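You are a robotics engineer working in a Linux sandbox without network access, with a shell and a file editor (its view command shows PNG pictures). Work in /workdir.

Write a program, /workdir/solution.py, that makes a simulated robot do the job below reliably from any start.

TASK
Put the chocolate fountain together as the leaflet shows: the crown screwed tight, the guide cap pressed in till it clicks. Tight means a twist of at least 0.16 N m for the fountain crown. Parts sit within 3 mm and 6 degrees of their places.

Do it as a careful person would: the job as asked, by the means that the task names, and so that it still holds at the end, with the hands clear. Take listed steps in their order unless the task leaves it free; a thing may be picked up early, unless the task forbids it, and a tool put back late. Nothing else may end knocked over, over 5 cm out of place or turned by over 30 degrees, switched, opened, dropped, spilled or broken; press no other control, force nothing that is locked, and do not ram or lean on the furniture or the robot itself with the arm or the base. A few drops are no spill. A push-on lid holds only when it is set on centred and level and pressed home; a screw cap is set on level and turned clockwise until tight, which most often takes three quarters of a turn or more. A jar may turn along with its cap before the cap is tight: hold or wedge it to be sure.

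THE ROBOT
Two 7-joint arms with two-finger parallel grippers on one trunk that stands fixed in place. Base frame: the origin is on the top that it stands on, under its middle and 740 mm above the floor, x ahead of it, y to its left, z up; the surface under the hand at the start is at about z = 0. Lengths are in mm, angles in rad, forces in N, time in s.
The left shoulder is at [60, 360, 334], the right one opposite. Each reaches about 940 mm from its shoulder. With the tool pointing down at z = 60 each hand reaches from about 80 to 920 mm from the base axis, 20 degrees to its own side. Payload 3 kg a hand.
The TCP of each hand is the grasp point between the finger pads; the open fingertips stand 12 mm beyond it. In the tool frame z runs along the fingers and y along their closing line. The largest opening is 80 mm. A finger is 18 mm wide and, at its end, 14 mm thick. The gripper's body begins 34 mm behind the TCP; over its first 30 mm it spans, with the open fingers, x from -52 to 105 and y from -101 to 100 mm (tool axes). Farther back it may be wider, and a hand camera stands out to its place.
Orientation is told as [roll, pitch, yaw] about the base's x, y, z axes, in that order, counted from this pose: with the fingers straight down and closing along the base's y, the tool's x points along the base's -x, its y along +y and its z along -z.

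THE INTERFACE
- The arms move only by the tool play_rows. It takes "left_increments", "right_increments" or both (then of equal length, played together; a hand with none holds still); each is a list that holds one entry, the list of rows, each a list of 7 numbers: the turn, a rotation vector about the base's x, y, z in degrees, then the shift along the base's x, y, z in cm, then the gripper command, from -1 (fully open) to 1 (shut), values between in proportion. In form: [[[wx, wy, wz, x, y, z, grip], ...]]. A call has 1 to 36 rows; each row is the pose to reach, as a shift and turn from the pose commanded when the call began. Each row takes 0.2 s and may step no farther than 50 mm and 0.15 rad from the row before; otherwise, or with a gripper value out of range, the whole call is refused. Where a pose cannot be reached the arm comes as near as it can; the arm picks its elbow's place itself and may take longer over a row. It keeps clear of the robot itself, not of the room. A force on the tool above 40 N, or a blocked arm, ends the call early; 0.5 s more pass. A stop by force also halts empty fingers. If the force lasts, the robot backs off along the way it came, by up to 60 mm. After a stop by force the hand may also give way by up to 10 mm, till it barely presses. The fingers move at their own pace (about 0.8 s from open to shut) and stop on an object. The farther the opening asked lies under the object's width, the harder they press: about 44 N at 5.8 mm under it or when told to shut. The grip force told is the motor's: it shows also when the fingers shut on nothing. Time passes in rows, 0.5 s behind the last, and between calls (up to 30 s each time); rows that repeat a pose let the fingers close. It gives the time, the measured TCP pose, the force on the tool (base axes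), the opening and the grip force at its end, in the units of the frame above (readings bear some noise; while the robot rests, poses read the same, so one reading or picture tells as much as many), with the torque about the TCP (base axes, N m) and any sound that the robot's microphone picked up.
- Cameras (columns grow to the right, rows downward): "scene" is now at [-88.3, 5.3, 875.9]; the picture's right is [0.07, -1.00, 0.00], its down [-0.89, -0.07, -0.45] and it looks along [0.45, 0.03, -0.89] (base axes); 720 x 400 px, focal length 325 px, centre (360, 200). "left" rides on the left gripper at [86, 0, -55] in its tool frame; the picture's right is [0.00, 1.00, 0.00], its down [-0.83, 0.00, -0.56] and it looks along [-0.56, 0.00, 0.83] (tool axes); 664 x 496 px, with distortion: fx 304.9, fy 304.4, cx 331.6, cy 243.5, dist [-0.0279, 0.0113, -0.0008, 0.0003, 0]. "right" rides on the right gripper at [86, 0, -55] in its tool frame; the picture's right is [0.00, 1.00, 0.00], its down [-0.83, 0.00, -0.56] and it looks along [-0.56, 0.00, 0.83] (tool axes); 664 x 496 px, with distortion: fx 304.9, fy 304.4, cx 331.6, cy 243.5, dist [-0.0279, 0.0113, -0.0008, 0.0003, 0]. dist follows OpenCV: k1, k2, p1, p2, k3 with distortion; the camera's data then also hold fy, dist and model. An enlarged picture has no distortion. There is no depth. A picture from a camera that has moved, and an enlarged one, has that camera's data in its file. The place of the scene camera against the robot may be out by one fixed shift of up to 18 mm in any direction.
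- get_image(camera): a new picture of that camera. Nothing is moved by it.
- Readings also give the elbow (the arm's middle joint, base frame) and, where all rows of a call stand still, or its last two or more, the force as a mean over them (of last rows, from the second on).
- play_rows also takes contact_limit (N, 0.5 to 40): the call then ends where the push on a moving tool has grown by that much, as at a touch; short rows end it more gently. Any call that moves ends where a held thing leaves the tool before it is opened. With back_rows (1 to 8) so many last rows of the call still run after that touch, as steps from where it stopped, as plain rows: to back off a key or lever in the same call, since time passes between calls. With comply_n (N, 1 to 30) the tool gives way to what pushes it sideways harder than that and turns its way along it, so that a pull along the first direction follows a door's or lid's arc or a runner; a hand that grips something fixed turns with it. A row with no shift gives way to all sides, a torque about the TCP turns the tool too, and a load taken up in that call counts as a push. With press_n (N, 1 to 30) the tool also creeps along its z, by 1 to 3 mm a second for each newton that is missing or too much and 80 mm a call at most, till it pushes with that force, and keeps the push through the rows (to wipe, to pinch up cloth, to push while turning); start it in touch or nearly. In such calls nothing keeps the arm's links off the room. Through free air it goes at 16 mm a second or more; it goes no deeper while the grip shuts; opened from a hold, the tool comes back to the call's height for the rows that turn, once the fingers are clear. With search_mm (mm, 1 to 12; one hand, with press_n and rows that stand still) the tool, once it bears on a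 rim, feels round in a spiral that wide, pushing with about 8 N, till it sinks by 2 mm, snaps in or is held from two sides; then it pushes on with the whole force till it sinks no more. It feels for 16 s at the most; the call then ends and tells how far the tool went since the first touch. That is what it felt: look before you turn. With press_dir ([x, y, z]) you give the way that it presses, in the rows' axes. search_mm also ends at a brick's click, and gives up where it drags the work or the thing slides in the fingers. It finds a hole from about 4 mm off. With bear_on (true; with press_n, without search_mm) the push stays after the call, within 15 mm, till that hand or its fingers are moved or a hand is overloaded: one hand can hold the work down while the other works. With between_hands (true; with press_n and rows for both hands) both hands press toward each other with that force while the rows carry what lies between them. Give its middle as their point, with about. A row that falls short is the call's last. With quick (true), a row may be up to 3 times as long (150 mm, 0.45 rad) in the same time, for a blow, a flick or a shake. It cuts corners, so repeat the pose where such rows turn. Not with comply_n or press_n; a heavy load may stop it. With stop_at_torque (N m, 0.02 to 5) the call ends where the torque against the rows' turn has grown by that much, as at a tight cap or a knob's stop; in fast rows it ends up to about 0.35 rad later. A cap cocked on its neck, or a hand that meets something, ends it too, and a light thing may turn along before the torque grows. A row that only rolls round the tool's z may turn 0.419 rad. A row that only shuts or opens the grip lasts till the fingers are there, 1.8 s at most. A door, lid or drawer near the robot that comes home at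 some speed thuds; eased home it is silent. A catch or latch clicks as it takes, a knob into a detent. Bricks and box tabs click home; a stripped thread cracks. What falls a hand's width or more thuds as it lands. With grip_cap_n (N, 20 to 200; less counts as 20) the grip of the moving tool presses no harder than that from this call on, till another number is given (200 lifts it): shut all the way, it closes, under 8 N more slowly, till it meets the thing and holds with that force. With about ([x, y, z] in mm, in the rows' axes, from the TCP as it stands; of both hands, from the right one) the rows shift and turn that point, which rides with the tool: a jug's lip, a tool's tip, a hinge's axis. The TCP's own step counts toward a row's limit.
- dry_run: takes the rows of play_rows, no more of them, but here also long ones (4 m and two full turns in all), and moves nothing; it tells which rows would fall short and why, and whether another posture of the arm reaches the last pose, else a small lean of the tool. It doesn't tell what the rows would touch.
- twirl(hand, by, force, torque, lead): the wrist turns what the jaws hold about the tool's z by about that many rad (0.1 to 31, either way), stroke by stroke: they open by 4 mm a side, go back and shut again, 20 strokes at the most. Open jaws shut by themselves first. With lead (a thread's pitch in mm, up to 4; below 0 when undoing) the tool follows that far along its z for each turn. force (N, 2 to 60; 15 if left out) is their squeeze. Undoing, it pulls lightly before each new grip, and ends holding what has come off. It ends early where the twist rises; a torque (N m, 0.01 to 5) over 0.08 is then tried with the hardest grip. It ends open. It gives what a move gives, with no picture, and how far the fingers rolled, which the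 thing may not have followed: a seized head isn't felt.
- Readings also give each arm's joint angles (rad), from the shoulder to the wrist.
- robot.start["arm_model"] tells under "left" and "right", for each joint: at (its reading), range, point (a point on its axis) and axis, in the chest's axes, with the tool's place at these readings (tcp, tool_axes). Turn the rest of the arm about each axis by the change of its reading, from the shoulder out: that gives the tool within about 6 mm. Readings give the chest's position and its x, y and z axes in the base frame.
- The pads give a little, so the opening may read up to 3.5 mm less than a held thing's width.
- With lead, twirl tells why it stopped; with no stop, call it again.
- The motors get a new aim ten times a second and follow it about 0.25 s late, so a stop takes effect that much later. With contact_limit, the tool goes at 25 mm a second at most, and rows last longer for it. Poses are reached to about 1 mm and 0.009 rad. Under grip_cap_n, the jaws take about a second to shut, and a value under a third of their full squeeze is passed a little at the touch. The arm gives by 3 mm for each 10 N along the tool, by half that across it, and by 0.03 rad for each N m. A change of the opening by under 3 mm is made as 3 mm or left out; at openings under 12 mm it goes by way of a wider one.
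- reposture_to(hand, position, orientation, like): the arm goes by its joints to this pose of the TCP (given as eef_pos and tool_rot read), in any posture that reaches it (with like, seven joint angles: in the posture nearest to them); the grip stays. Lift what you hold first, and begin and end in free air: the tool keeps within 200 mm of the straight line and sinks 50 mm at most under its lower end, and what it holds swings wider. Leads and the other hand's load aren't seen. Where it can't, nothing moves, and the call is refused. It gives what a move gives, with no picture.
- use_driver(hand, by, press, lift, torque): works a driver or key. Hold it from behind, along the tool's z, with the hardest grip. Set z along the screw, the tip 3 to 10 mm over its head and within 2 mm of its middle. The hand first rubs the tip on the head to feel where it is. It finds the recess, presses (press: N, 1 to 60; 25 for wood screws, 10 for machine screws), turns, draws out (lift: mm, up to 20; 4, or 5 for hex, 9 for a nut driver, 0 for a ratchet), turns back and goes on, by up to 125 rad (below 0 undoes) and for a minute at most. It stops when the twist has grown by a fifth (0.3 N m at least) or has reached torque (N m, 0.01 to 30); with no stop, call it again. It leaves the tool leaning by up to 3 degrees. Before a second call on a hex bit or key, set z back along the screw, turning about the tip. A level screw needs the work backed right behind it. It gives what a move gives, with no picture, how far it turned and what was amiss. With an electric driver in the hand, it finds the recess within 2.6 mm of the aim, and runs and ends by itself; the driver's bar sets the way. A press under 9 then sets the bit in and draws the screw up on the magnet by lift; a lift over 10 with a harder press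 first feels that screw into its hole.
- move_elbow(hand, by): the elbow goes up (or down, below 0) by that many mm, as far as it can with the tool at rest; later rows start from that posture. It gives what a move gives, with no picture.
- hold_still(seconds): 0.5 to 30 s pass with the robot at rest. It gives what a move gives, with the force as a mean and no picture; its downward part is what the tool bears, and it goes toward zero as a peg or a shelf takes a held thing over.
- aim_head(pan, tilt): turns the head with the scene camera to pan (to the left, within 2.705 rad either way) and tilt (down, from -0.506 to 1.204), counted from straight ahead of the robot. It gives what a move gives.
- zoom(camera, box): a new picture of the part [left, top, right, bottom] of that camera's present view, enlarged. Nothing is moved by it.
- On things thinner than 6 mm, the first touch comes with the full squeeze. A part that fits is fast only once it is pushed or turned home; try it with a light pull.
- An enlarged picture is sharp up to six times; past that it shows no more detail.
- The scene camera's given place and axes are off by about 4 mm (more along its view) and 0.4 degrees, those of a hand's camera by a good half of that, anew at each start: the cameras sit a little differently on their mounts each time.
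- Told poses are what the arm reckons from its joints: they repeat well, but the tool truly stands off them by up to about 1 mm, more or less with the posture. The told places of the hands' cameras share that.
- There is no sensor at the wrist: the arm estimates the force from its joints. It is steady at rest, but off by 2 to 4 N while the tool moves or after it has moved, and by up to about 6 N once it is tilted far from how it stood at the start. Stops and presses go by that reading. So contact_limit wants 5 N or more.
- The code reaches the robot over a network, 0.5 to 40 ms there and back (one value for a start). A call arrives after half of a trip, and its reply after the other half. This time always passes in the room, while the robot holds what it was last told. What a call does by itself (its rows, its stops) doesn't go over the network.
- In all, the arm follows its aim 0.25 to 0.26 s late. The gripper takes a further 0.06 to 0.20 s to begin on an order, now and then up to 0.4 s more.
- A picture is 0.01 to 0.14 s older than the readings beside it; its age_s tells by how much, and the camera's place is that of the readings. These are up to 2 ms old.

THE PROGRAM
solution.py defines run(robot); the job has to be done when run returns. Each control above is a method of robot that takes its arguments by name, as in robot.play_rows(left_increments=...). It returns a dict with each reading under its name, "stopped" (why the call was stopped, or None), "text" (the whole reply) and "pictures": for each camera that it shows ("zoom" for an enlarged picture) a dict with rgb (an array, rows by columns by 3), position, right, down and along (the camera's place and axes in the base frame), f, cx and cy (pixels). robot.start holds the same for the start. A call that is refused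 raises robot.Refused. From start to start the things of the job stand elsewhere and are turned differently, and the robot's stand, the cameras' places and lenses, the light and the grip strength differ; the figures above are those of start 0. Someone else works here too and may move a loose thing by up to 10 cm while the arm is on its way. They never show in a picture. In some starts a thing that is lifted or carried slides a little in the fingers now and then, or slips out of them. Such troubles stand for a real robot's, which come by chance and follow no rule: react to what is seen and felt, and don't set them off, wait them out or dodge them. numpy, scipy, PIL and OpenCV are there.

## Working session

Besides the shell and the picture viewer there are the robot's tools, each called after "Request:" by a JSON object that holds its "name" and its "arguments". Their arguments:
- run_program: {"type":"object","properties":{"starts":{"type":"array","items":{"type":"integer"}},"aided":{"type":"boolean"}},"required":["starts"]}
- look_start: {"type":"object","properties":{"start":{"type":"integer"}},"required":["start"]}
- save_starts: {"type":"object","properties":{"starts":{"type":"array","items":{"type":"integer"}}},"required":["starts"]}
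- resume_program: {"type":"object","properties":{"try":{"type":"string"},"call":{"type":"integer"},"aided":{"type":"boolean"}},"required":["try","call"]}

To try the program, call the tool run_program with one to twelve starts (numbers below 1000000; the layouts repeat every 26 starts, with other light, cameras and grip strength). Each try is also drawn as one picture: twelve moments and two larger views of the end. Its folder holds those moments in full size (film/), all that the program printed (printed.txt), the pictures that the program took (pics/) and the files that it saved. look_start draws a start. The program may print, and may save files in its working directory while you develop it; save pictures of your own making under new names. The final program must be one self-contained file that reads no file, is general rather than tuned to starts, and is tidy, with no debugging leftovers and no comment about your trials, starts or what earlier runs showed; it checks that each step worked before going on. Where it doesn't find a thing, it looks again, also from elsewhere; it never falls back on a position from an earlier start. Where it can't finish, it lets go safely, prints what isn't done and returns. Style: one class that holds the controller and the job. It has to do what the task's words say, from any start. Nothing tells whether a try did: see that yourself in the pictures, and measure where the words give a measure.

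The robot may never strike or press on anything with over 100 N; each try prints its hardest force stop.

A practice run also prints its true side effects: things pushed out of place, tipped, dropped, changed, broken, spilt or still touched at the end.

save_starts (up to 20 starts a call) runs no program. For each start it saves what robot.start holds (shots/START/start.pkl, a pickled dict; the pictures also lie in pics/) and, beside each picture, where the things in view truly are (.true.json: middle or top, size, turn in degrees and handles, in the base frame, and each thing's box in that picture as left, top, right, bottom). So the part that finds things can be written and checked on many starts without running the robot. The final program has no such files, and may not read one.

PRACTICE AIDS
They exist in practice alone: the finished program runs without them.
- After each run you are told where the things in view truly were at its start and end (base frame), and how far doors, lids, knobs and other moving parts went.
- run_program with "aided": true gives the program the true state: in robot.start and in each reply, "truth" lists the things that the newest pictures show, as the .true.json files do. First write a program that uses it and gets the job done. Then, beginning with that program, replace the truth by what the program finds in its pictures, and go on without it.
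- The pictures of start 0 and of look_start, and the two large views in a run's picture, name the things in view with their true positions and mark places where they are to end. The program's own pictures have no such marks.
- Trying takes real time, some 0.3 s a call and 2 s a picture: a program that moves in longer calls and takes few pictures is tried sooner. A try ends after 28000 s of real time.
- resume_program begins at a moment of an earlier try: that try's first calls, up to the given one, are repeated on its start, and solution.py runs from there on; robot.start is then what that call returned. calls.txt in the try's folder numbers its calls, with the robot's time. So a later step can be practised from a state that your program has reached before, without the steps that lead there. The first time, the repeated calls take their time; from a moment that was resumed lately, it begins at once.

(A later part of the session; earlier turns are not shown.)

```bash
cd /workdir; grep -H "examine" runs/03[2-6]*/log.txt | sed 's/runs.//; s/.log.txt:!! examine//' | cut -c1-170
```

```text
032_start52 True at [332 64 31] -> #110 t214 large tier [338.1 64.8 51.5] tilt 165.4 yaw -0.5 m[0.80]  ERR [0.9 0.4 0.5] tilt 165.0
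032_start52 True at [332 61 35] -> #116 t232 large tier [337.3 64.0 52.0] tilt 165.7 yaw -0.5 m[0.73]  ERR [0.2 -0.3 1.0] tilt 165.0
032_start52 True at [332 62 36] -> #126 t256 large tier [338.0 64.8 52.0] tilt 165.2 yaw -0.5 m[0.79]  ERR [0.7 0.3 1.1] tilt 165.0
032_start52 True at [331 62 36] -> #136 t275 large tier [338.0 64.8 51.7] tilt 165.3 yaw -0.5 m[0.79]  ERR [0.8 0.3 0.8] tilt 165.0
032_start52 True at [332 62 36] -> #146 t295 large tier [337.8 64.9 51.8] tilt 165.3 yaw -0.5 m[0.80]  ERR [0.6 0.4 0.9] tilt 165.0
032_start52 True at [331 62 36] -> #156 t314 large tier [338.0 64.8 51.8] tilt 165.3 yaw -0.5 m[0.79]  ERR [0.8 0.3 0.9] tilt 165.0
032_start52 True at [331 63 36] -> #166 t334 large tier [337.9 64.8 51.8] tilt 165.3 yaw -0.5 m[0.78]  ERR [0.7 0.4 0.9] tilt 165.0
032_start52 True at [331 62 36] -> #176 t354 large tier [337.7 64.6 52.0] tilt 165.2 yaw -0.5 m[0.78]  ERR [0.5 0.2 1.1] tilt 165.0
032_start67 True at [511 -516 18] -> #186 t335 spacer [512.6 -509.2 -0.1] tilt 0.1 yaw -0.0 m[0.95]  ERR [-0.4 0.8 -0.1] tilt 0.0
032_start84 True at [578 -124 29] -> #169 t324 spacer [581.3 -134.6 31.0] tilt 89.8 yaw 17.0 m[0.94]  ERR [0.4 -0.0 0.1] tilt 90.0
032_start84 True at [578 -125 31] -> #180 t338 spacer [581.4 -134.7 31.4] tilt 89.8 yaw 17.0 m[0.94]  ERR [0.5 -0.1 0.4] tilt 90.0
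032_start84 True at [563 -275 31] -> #209 t382 spacer [560.1 -284.4 30.9] tilt 89.9 yaw -15.7 m[0.96]  ERR [-0.2 -0.7 -0.0] tilt 90.0
032_start84 True at [563 -275 31] -> #226 t419 spacer [560.3 -284.3 31.1] tilt 89.9 yaw -15.8 m[0.93]  ERR [-0.0 -0.7 0.1] tilt 90.0
032_start84 True at [563 -275 31] -> #243 t458 spacer [560.3 -284.1 30.8] tilt 90.0 yaw -15.7 m[0.95]  ERR [0.0 -0.5 -0.2] tilt 90.0
032_start84 True at [563 -275 31] -> #261 t494 spacer [560.4 -284.1 30.9] tilt 89.9 yaw -15.7 m[0.95]  ERR [0.1 -0.5 -0.0] tilt 90.0
032_start84 True at [563 -275 31] -> #276 t531 spacer [560.3 -284.0 31.1] tilt 90.0 yaw -15.7 m[0.95]  ERR [0.0 -0.4 0.1] tilt 90.0
032_start84 True at [563 -275 31] -> #291 t569 spacer [560.5 -284.1 30.9] tilt 89.9 yaw -15.7 m[0.95]  ERR [0.2 -0.5 -0.1] tilt 90.0
032_start84 True at [563 -275 31] -> #306 t602 spacer [560.3 -283.9 31.1] tilt 89.9 yaw -15.7 m[0.96]  ERR [0.0 -0.3 0.1] tilt 90.0
034_start116 False at [388 120 36] -> #212 t408 crown [385.5 100.2 17.0] tilt 62.7 yaw 0.2 m[0.35]  ERR [-199.1 -87.8 -11.1] tilt 79.0
034_start116 True at [573 189 33] -> #216 t430 crown [565.1 178.8 31.5] tilt 79.0 yaw -29.5 m[0.82]  ERR [-0.5 1.2 0.0] tilt 79.0
034_start116 True at [573 189 34] -> #225 t452 crown [565.2 178.6 31.7] tilt 79.0 yaw -29.5 m[0.86]  ERR [-0.5 1.0 0.1] tilt 79.0
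036_start131 True at [499 114 22] -> #101 t204 auger [521.7 46.7 22.7] tilt 89.8 yaw -159.4 m[0.87]  ERR [0.5 -0.2 -0.1] tilt 90.0 yaw 0.6
036_start131 True at [500 108 23] -> #108 t225 auger [521.7 46.6 22.8] tilt 89.9 yaw -159.7 m[0.90]  ERR [0.6 -0.3 -0.0] tilt 90.0 yaw 0.3
036_start131 True at [537 -237 23] -> #129 t268 auger [531.2 -301.5 23.0] tilt 89.6 yaw 176.1 m[0.79]  ERR [0.5 0.2 0.4] tilt 90.0 yaw 0.1
036_start131 True at [538 -236 21] -> #150 t310 auger [554.5 -299.5 22.0] tilt 89.5 yaw -163.9 m[0.87]  ERR [-0.0 0.4 -0.5] tilt 90.0 yaw 1.1
036_start131 True at [537 -238 23] -> #176 t362 auger [472.5 -232.6 23.0] tilt 90.3 yaw 84.5 m[0.88]  ERR [0.3 -0.3 -0.3] tilt 90.0 yaw -1.5
036_start135 True at [610 -80 22] -> #35 t96 coupling [602.1 -76.4 22.9] tilt 89.9 yaw -87.8 m[0.92]  ERR [-5.6 2.4 -0.1] tilt 90.0 yaw 29.2
036_start135 True at [608 -79 23] -> #47 t116 coupling [602.2 -76.1 22.7] tilt 90.0 yaw -113.3 m[0.92]  ERR [-5.5 2.7 -0.3] tilt 90.0 yaw 3.7
036_start143 False at [465 -123 76] -> #77 t150 auger [457.1 -179.2 12.2] tilt 87.4 yaw -0.9 m[0.45]  ERR [76.5 79.8 -7.9] tilt 90.0 yaw 167.1
036_start143 True at [381 -195 22] -> #87 t196 auger [394.3 -257.8 22.6] tilt 90.0 yaw -168.0 m[0.91]  ERR [-0.3 -0.2 -0.4] tilt 90.0 yaw 0.0
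036_start143 True at [380 -193 22] -> #94 t224 auger [394.4 -257.7 23.1] tilt 90.0 yaw -167.8 m[0.90]  ERR [-0.2 -0.1 0.2] tilt 90.0 yaw 0.2
036_start143 True at [382 -195 22] -> #112 t280 auger [395.4 -258.5 23.3] tilt 90.4 yaw -169.4 m[0.89]  ERR [1.3 -0.9 -0.2] tilt 90.0 yaw -1.4
036_start143 True at [382 -195 22] -> #123 t317 auger [395.2 -258.4 23.4] tilt 90.4 yaw -169.3 m[0.91]  ERR [1.1 -0.8 0.0] tilt 90.0 yaw -1.3
036_start143 True at [381 -194 22] -> #135 t362 auger [394.5 -257.8 22.6] tilt 89.7 yaw -167.2 m[0.91]  ERR [-0.2 -0.2 -0.0] tilt 90.0 yaw 0.8
036_start143 True at [381 -194 22] -> #146 t397 auger [394.3 -257.7 23.1] tilt 90.0 yaw -167.9 m[0.91]  ERR [-0.3 -0.1 0.1] tilt 90.0 yaw 0.1
036_start143 True at [381 -194 22] -> #157 t434 auger [394.5 -257.9 22.9] tilt 89.9 yaw -167.6 m[0.92]  ERR [-0.2 -0.3 -0.0] tilt 90.0 yaw 0.4
036_start143 True at [381 -194 22] -> #168 t472 auger [394.4 -257.9 22.6] tilt 90.1 yaw -168.1 m[0.90]  ERR [-0.2 -0.3 -0.5] tilt 90.0 yaw -0.1
036_start143 True at [381 -194 23] -> #179 t507 auger [394.4 -257.9 22.8] tilt 90.1 yaw -168.1 m[0.90]  ERR [-0.2 -0.3 -0.3] tilt 90.0 yaw -0.1
036_start143 True at [381 -194 22] -> #190 t538 auger [394.4 -257.8 22.6] tilt 90.0 yaw -167.9 m[0.92]  ERR [-0.2 -0.3 -0.4] tilt 90.0 yaw 0.1
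036_start143 True at [381 -194 22] -> #203 t588 auger [394.3 -257.6 23.1] tilt 89.9 yaw -167.7 m[0.91]  ERR [-0.3 -0.0 0.2] tilt 90.0 yaw 0.3
036_start143 True at [382 -195 21] -> #215 t636 auger [395.2 -258.5 23.2] tilt 90.1 yaw -168.7 m[0.88]  ERR [1.0 -0.8 0.1] tilt 90.0 yaw -0.7
036_start143 True at [382 -195 22] -> #226 t676 auger [395.3 -258.3 23.4] tilt 90.2 yaw -168.7 m[0.87]  ERR [1.2 -0.7 0.2] tilt 90.0 yaw -0.7
036_start143 True at [380 -194 23] -> #238 t722 auger [394.5 -257.8 22.9] tilt 90.1 yaw -168.2 m[0.88]  ERR [-0.2 -0.3 -0.2] tilt 90.0 yaw -0.2
036_start143 True at [382 -195 21] -> #250 t769 auger [395.2 -258.8 22.9] tilt 90.3 yaw -169.0 m[0.91]  ERR [1.1 -1.1 -0.4] tilt 90.0 yaw -1.0
036_start143 True at [382 -195 22] -> #261 t815 auger [395.3 -258.6 23.0] tilt 90.2 yaw -168.7 m[0.88]  ERR [1.2 -0.9 -0.2] tilt 90.0 yaw -0.7
036_start143 True at [381 -194 22] -> #273 t865 auger [394.5 -257.8 22.7] tilt 90.1 yaw -168.1 m[0.90]  ERR [-0.2 -0.2 -0.4] tilt 90.0 yaw -0.1
036_start143 True at [381 -194 22] -> #284 t898 auger [394.5 -257.7 22.6] tilt 89.9 yaw -167.7 m[0.93]  ERR [-0.2 -0.1 -0.3] tilt 90.0 yaw 0.3
```

```bash
cd /workdir && ls && cat dev/build.sh && wc -l src/* && ls runs | tail -20
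```

```text
dev
pics
runs
shots
solution.py
src
start0
tmp
#!/bin/bash
cd /workdir
cat src/a_geometry.py src/b_shapes.py src/c_parts.py src/d_vision.py src/e_job.py > solution.py
for f in "$@"; do cat dev/$f.py >> solution.py; done
python3 -c "import ast;ast.parse(open('solution.py').read())" && wc -l solution.py
   75 src/a_geometry.py
  128 src/b_shapes.py
  141 src/c_parts.py
  274 src/d_vision.py
  783 src/e_job.py
 1401 total
035_start130
036_start131
036_start135
036_start143
036_start146
037_start211
037_start212
037_start215
037_start216
037_start217
037_start218
037_start219
037_start221
037_start230
037_start231
037_start232
037_start233
038_start211
039_start211
040_start211
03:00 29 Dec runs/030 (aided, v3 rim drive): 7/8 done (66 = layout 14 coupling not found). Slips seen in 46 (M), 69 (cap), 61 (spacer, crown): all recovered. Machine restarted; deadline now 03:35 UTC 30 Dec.
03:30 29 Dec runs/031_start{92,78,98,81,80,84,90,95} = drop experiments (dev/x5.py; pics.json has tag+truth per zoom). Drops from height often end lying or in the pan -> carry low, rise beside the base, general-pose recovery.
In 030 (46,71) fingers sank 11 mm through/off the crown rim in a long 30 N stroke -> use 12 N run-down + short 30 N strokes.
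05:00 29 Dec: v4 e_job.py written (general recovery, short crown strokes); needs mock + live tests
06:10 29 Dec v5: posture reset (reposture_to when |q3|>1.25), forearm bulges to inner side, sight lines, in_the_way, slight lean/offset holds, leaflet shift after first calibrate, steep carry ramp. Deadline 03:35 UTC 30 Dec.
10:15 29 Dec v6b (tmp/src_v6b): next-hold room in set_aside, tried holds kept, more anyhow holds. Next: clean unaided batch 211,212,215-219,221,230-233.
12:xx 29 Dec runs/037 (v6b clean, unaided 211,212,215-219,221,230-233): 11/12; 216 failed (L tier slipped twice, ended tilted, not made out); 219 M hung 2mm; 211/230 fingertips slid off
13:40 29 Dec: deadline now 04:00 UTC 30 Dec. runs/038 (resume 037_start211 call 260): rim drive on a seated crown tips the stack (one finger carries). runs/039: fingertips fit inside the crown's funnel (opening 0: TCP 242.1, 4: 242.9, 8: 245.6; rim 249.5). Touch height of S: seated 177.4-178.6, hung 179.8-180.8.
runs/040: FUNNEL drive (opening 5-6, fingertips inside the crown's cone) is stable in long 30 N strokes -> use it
```

```bash
cd /workdir && cat src/a_geometry.py src/b_shapes.py src/c_parts.py
```

```text
"""Puts the chocolate fountain together with two arms.

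Every part is a turned shape. It is found by matching its outline to the edges in a picture: from
the head camera to learn roughly where it is, then from the hand's camera before it is taken,
while it is held and before it is fitted. Touch tells when it is home. Units are mm, rad and N.
"""
from contextlib import suppress
from itertools import product
from types import SimpleNamespace as Record

import cv2
import numpy as np
from scipy.ndimage import maximum_filter1d
from scipy.spatial.transform import Rotation

X, Y, Z = np.eye(3)


# ---------------------------------------------------------------- poses (4 x 4 matrices)

def pose(place=(0, 0, 0), turn=(0, 0, 0)):
    """The pose at a place, turned by a rotation vector."""
    matrix = np.eye(4)
    matrix[:3, :3] = cv2.Rodrigues(np.array(turn, float))[0]
    matrix[:3, 3] = place
    return matrix


def apply(matrix, points):
    return np.asarray(points, float) @ matrix[:3, :3].T + matrix[:3, 3]


def moved(matrix, shift=(0, 0, 0), turn=(0, 0, 0), about=None):
    """A pose turned about a point (its own origin by default), then shifted, in base axes."""
    about = matrix[:3, 3] if about is None else np.asarray(about, float)
    return pose(about + shift, turn) @ pose(-about) @ matrix


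def turn_between(start, end):
    return Rotation.from_matrix(end[:3, :3] @ start[:3, :3].T).as_rotvec()


def swing(start, end):
    """The shortest turn that takes one unit vector to another."""
    axis = np.cross(start, end)
    size = np.linalg.norm(axis)
    return axis / size * np.arctan2(size, start @ end) if size > 1e-9 else np.pi * X * (start @ end < 0)


def angle(first, second):
    return float(np.linalg.norm(swing(first, second)))


def heading(vector):
    return float(np.arctan2(vector[1], vector[0]))


def apart(places, place):
    """Distance as seen from above."""
    return np.linalg.norm(np.subtract(places, place)[..., :2], axis=-1)


def wrap(value, period=2 * np.pi):
    return (value + period / 2) % period - period / 2


def unit(vectors):
    return vectors / np.maximum(np.linalg.norm(vectors, axis=-1, keepdims=True), 1e-9)


def grid(reach, step, first=X, second=Y):
    """Shifts that cover a square in the plane of two directions."""
    ticks = np.arange(-round(reach / step), round(reach / step) + 1) * step
    return (ticks[:, None, None] * first + ticks[None, :, None] * second).reshape(-1, 3)


# ---------------------------------------------------------------- shapes
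# An edge sample is a row of: point, direction, the normals of its two faces, and 1 if it is sharp.

RADII = np.arange(0, 84, 2)


def edge_rows(points, directions, first, second, sharp=True):
    columns = [np.broadcast_to(c, np.shape(points)) for c in (points, directions, first, second)]
    return np.column_stack(columns + [np.full(len(points), float(sharp))])


def straight_edge(start, end, first, second, spacing=1.0):
    start, end = np.array(start, float), np.array(end, float)
    count = max(2, int(np.linalg.norm(end - start) / spacing))
    points = start + (np.arange(count)[:, None] + 0.5) / count * (end - start)
    return edge_rows(points, unit(end - start), first, second)


def round_about_z(angles):
    """Outward and forward directions along a circle."""
    cos, sin = np.cos(angles), np.sin(angles)
    return np.column_stack([cos, sin, 0 * cos]), np.column_stack([-sin, cos, 0 * cos])


def square_post(foot, shoulder, top, tip=2.0):
    """Edges of an 8 mm square drive post with a tapered tip."""
    rows = []
    for out, side in zip(*round_about_z(np.arange(4) * np.pi / 2)):
        slope = [unit(d * (top - shoulder) + (4 - tip) * Z) for d in (out, side)]
        corner, peak = 4 * (out + side), tip * (out + side) + top * Z
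        rows += [straight_edge(corner + foot * Z, corner + shoulder * Z, out, side, 0.5),
                 straight_edge(corner + shoulder * Z, peak, *slope, 0.5),
                 straight_edge(corner + shoulder * Z, corner - 8 * side + shoulder * Z, out, slope[0], 0.5),
                 straight_edge(peak, peak - 2 * tip * side, slope[0], Z, 0.5)]
    return np.vstack(rows)


def screw_flight(radius, core, foot, top, pitch, thickness):
    """Edges of the auger's flight. Its upper end points along x."""
    angles = -np.arange(0, (top - foot) / pitch * 2 * np.pi, 1 / radius)
    out, forward = round_about_z(angles)
    rim = radius * out + (top + angles * pitch / (2 * np.pi))[:, None] * Z
    along = unit(forward * radius + Z * pitch / (2 * np.pi))
    up = np.cross(out, along)
    return np.vstack([edge_rows(rim, along, out, up), edge_rows(rim - thickness * Z, along, out, -up),
                      straight_edge((core, 0, top), (radius, 0, top), Y, Z, 0.2)])


def turned(name, profile, extra=None, flight=None, black=False, bowl=False):
    """A shape turned from a profile of (radius, height) points that has its material on the left.

    Extra edges make it keyed. Creases, the edges inside its outline, hardly show on black or white.
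    Its relief is its height at each of RADII; only a bowl is wide enough to reach into.
    """
    profile = np.array(profile, float)
    normals = unit(np.diff(profile, axis=0)[:, ::-1] * (1, -1))
    rows = [] if extra is None else [extra]
    for (radius, height), before, after in zip(profile, np.roll(normals, 1, axis=0), normals):
        if radius > 0:
            out, forward = round_about_z(np.linspace(0, 2 * np.pi, int(2 * np.pi * radius), endpoint=False))
            rows.append(edge_rows(radius * out + height * Z, forward, before[0] * out + before[1] * Z,
                                  after[0] * out + after[1] * Z, before @ after < 0.85))
    edges, relief = np.vstack(rows), np.full(len(RADII), -np.inf)
    skin = np.vstack([*np.linspace(profile[:-1], profile[1:], 60),
                      np.column_stack([np.hypot(*edges[:, :2].T), edges[:, 2]])])
    np.maximum.at(relief, np.round(skin[:, 0] / RADII[1]).astype(int), skin[:, 1])
    return Record(name=name, faces=np.hstack([profile[:-1], profile[1:]]), normals=normals, edges=edges,
                  relief=relief if bowl else np.maximum.accumulate(relief[::-1])[::-1], flight=flight, black=black,
                  creases=0.35 if black or flight else 0.8, keyed=extra is not None,
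                  radius=profile[:, 0].max(), height=profile[:, 1].max())


def stacked(lower, upper, height):
    """One shape made of two that share their axis."""
    flight = upper.flight and tuple(np.add(upper.flight, (0, 0, height, height, 0, 0)))
    return Record(name="fountain", faces=np.vstack([lower.faces, upper.faces + (0, height, 0, height)]),
                  normals=np.vstack([lower.normals, upper.normals]),
                  edges=np.vstack([lower.edges, upper.edges + height * np.eye(13)[2]]),
                  relief=np.maximum(lower.relief, upper.relief + height), flight=flight, black=False,
                  creases=upper.creases, keyed=upper.keyed and not flight,
                  radius=lower.radius, height=max(lower.height, height + upper.height))


def rod(radius, length):
    return turned("rod", [(0, 0), (radius, 0), (radius, length), (0, length)])


def frame(name, loops):
    """A shape that is only edges: closed loops of corner points."""
    edges = np.vstack([straight_edge(start, end, Z, -Z, 4) for loop in loops for start, end in zip(loop, loop[1:])])
    return Record(name=name, faces=np.zeros((0, 4)), normals=np.zeros((0, 2)), edges=edges, flight=None, black=False,
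                  creases=1.0, radius=np.hypot(*edges[:, :2].T).max(), height=edges[:, 2].max())


def box(low, high, spacing=12):
    """Points that fill a box."""
    ticks = [np.linspace(a, b, int(np.ceil((b - a) / spacing)) + 1) for a, b in zip(low, high)]
    return np.stack(np.meshgrid(*ticks), -1).reshape(-1, 3)


def middle(shape, where):
    return apply(where, Z * shape.height / 2)


def bulk(shape):
    """The radius of a ball round a shape."""
    return np.hypot(shape.radius, shape.height / 2)


def slender(shape):
    return shape.height > 3 * shape.radius


def skeleton(shape, where):
    """Enough points on a shape's edges to tell what it touches."""
    return apply(where, shape.edges[::9, :3])


def distance(shape, where, points):
    """How far each point is from a shape and from all that lies under it."""
    x, y, z = apply(np.linalg.inv(where), points).T
    if shape is LEAFLET:
        return np.max([abs(x) - 210, z - 264, y - 96, 0.5 * z - 0.865 * (y + 96)], axis=0) - 6
    solid = np.isfinite(shape.relief)
    return np.hypot(np.hypot(x, y)[:, None] - RADII[solid], np.maximum(z[:, None] - shape.relief[solid], 0)).min(1)


def tier(name, radius):
    dome = [(18 + (radius - 18.1) * share, height) for share, height in ((1, 1), (0.79, 7), (0.46, 13.3), (0, 17))]
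    return turned(name, dome + [(18, 35), (15.3, 35), (15.3, 18.5), (16.5, 14), (radius - 3, 1), dome[0]])


FLIGHT = (11, 4, 18, 111.7, 17.1, 2)
BASE = turned("base", [(0, 3), (62.3, 3), (65.8, 7), (59, 56), (80.3, 86), (75.7, 86), (54.9, 60), (12.45, 60),
                       (12.45, 69), (10.95, 72), (0, 72)], square_post(72, 80, 83), bowl=True)
COUPLING = turned("drive coupling", [(0, 0), (10.95, 0), (10.95, 14), (0, 14)], square_post(14, 23, 26), black=True)
AUGER = turned("auger", [(0, 0), (10, 0), (10, 14), (4, 14), (4, 114), (2.5, 114), (2.5, 128), (1.2, 130), (0, 130)],
               screw_flight(*FLIGHT), FLIGHT)
TUBE = turned("riser tube", [(12.9, 0), (25, 0), (25, 4), (18, 4), (18, 44), (15, 44), (15, 144.5), (14, 148),
                             (12.9, 148), (12.9, 0)])
LARGE, MIDDLE, SMALL = tier("large tier", 58), tier("middle tier", 47), tier("small tier", 36)
SPACER = turned("spacer", [(16.3, 0), (18.95, 0), (18.95, 20), (16.3, 20), (15.3, 18), (15.3, 2), (16.3, 0)],
                black=True)
CROWN = turned("crown", [(16, 0), (20, 0), (20, 18), (25, 26), (22.4, 26), (17.1, 18), (13.3, 18), (12.4, 16),
                         (12.4, 9), (16, 9), (16, 0)])
CAP = turned("guide cap", [(0, 0), (10.8, 0), (11.8, 2), (11.8, 6), (15, 6), (15, 9), (9, 9), (9, 27), (7, 29),
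                           (0, 29)], black=True)
BOARD = frame("board", [[(-390, -150, 0), (390, -150, 0), (390, 150, 0), (-390, 150, 0), (-390, -150, 0)]])
LEAFLET = frame("leaflet", [[(-210, -96, 2), (-210, 56, 264), (210, 56, 264), (210, -96, 2), (-210, -96, 2)],
                            [(-210, -20, 2), (-210, 96, 2), (210, 96, 2), (210, -20, 2)],
                            [(-126, 80, 2), (-126, 36, 190)], [(126, 80, 2), (126, 36, 190)]])
PEG = rod(6, 11)  # the auger stands on it
BOARD_TOP = 12.0
PLAINEST_FIRST = [shape.name for shape in (TUBE, LARGE, MIDDLE, SMALL, AUGER, CROWN, SPACER, CAP, COUPLING)]

# The leaflet's steps: the part, the height on it where it is gripped, its width there, the height of its seat over
# the base's foot, how far above its seat it may rest when it is first set on, and from how far above it is guided.
STEPS = [(COUPLING, 15, 22, 72, 0, 5.5), (AUGER, 101, 22, 86, 0, 6), (TUBE, 128, 30, 60, 0, 110),
         (LARGE, 35, 36, 87, 0, 90), (SPACER, 19, 38, 122, 0, 75), (MIDDLE, 35, 36, 125, 2.5, 55),
         (SPACER, 19, 38, 160, 2.5, 40), (SMALL, 32, 36, 163, 5, 20), (CROWN, 24, 49, 199, 6, 8),
         (CAP, 32, 18, 211.2, 1.2, 3.5)]
DOME, FUNNEL = 15, 20  # the heights on the small tier and in the crown where the fingertips bear to turn them
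TIGHT = 0.16  # N m


# ---------------------------------------------------------------- the arms
# An arm's roll is its last joint's angle from the middle of its range. Hand points are in the tool frame.

DOWN = pose(turn=np.pi * Y)
PALM, TIP = 34, 12  # behind and beyond the TCP
HAND = np.vstack([box((-22, -101, -PALM), (22, 101, -PALM)), box((-32, -101, -95), (32, 101, -70), 24),
                  box((-52, -15, -85), (-30, 15, -45)), box((32, -13, -80), (105, 13, -46), 15),
                  box((-45, -80, -150), (45, 45, -115), 24)])
FINGER = rod(8, PALM + TIP)
ROLL_MIDDLE, STROKE = -np.pi / 4, 4.9
EASY_JOINTS = (0.0, 0.0, 2.1, 0.0, 1.1, 0.0)  # from the second on
LINK = 358  # about the length of the upper arm and of the forearm
GIVE = 0.43  # mm per N along the tool
STEEPEST = 1.35  # the hand's greatest lean from upright
EMPTY = 6  # shut fingers with less of a gap hold nothing
BARRED = 100  # the cost of a pose that can't be used


def fingers(opening):
    return np.array([(x, side * (opening / 2 + y), z) for side in (-1, 1) for x in (-9, 9)
                     for y, z in ((0, TIP), (14, TIP), (26, -20))])


def upward(tool):
    """The steepest direction in which open fingers slide off a thing."""
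    return unit(Z - tool[2, 1] * tool[:3, 1])


def tool_yaw(arm, place, roll):
    return heading(place - arm.shoulder) + arm.side * (roll + ROLL_MIDDLE)


def roll_of(arm, tool):
    return wrap(arm.side * (heading(-tool[:3, 0]) - tool_yaw(arm, tool[:3, 3], 0)))


def stance(arm, where, height, roll, lean=0, aside=0):
    """The tool on or beside a thing's axis, so high over its foot, pointing down that axis or leaning from it."""
    place = apply(where, Z * height)
    return (pose(place, swing(Z, where[:3, 2])) @ pose(turn=Z * tool_yaw(arm, place, roll))
            @ pose(X * aside, Y * lean) @ DOWN)


def stands(part):
    return part.pose[2, 2] > 0.8


def ways_to_hold(part):
    """Along its axis, else aslant, else anyhow so as to get it into the open.

    Each way is a pose, a height over it, the opening to spare, and holds as (lean, offset, cost).
    """
    def both(holds):
        return [(side * lean, side * aside, cost) for lean, aside, cost in holds for side in (-1, 1)]

    shape, aside = part.shape, 5 * stands(part)
    aslant = both([(0.2, min(13, 0.35 * part.width) * stands(part), 7)]
                  + [(lean, aside, 5 + 4 * lean + 5 * (lean > STEEPEST)) for lean in (0.37, *np.arange(1, 11) / 4)])
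    bodies = [apply(pose(Z * part.grip, Y * lean) @ DOWN, HAND) for lean, _, _ in aslant]
    aslant = [hold for hold, body in zip(aslant, bodies) if all(distance(shape, pose(), body[body[:, 2] > 0]) > 4)]
    ways = [(part.pose, part.grip, 18, [(0, 0, 0)] + both([(0.12, aside, 2)])),
            (part.pose, min(part.grip, shape.height - 2), 18, aslant)]
    if slender(shape) and not stands(part):
        ways += [(part.pose, height, 18, both([(1.55 + lean, 0, 25) for lean in (0, -0.4, 0.4, -0.8, 0.8)]))
                 for height in (70, 45, 20)]
    elif bulk(shape) < 30 and not stands(part):
        ways += [(pose(middle(shape, part.pose)), rise, 22, both([(lean, 0, 25) for lean in np.arange(5) / 4]))
                 for rise in (0, 6)]
    return ways


def wrist_of(arm, tool):
    return apply(tool, 88 * unit(apply(np.linalg.inv(tool), arm.shoulder) * (1, 1, 0)) - 207 * Z)


def strain(arm, tool):
    """Near 0 for an easy pose; over 2 where the arm is at the end of its reach or of its roll."""
    span = np.linalg.norm(wrist_of(arm, tool) - arm.shoulder)
    return max(0, span - 675) / 18 + max(0, 275 - span) / 25 + (roll_of(arm, tool) / 2.3) ** 4


def effort(arm, place):
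    """The strain of working at a place on the board and over it."""
    crowding = max(0, 380 - apart(place, arm.shoulder * (1, -1, 1))) / 100
    return crowding + sum(strain(arm, stance(arm, pose(place), height, 0)) for height in (30, 260))


def arc(arm, start, end):
    """Poses from start to end that go round the shoulder and keep the roll within its range."""
    polar, leans = [], []
    for tool in (start, end):
        out, yaw = tool[:3, 3] - arm.shoulder, tool_yaw(arm, tool[:3, 3], roll_of(arm, tool))
        polar.append(np.array([heading(out), np.hypot(*out[:2]), out[2], yaw]))
        leans.append(pose(turn=-Z * yaw) @ moved(tool, -tool[:3, 3]))
    change, tip = polar[1] - polar[0], turn_between(*leans)
    length = np.linalg.norm([change[0] * max(polar[0][1], polar[1][1]), change[1], change[2]])
    way = []
    for share in np.linspace(0, 1, 2 + int(max(length / 42, np.linalg.norm([change[3], *tip]) / 0.135))):
        bearing, reach, rise, yaw = polar[0] + share * change
        place = arm.shoulder + (reach * np.cos(bearing), reach * np.sin(bearing), rise)
        way.append(pose(place, Z * yaw) @ moved(leans[0], turn=share * tip))
    return way
```

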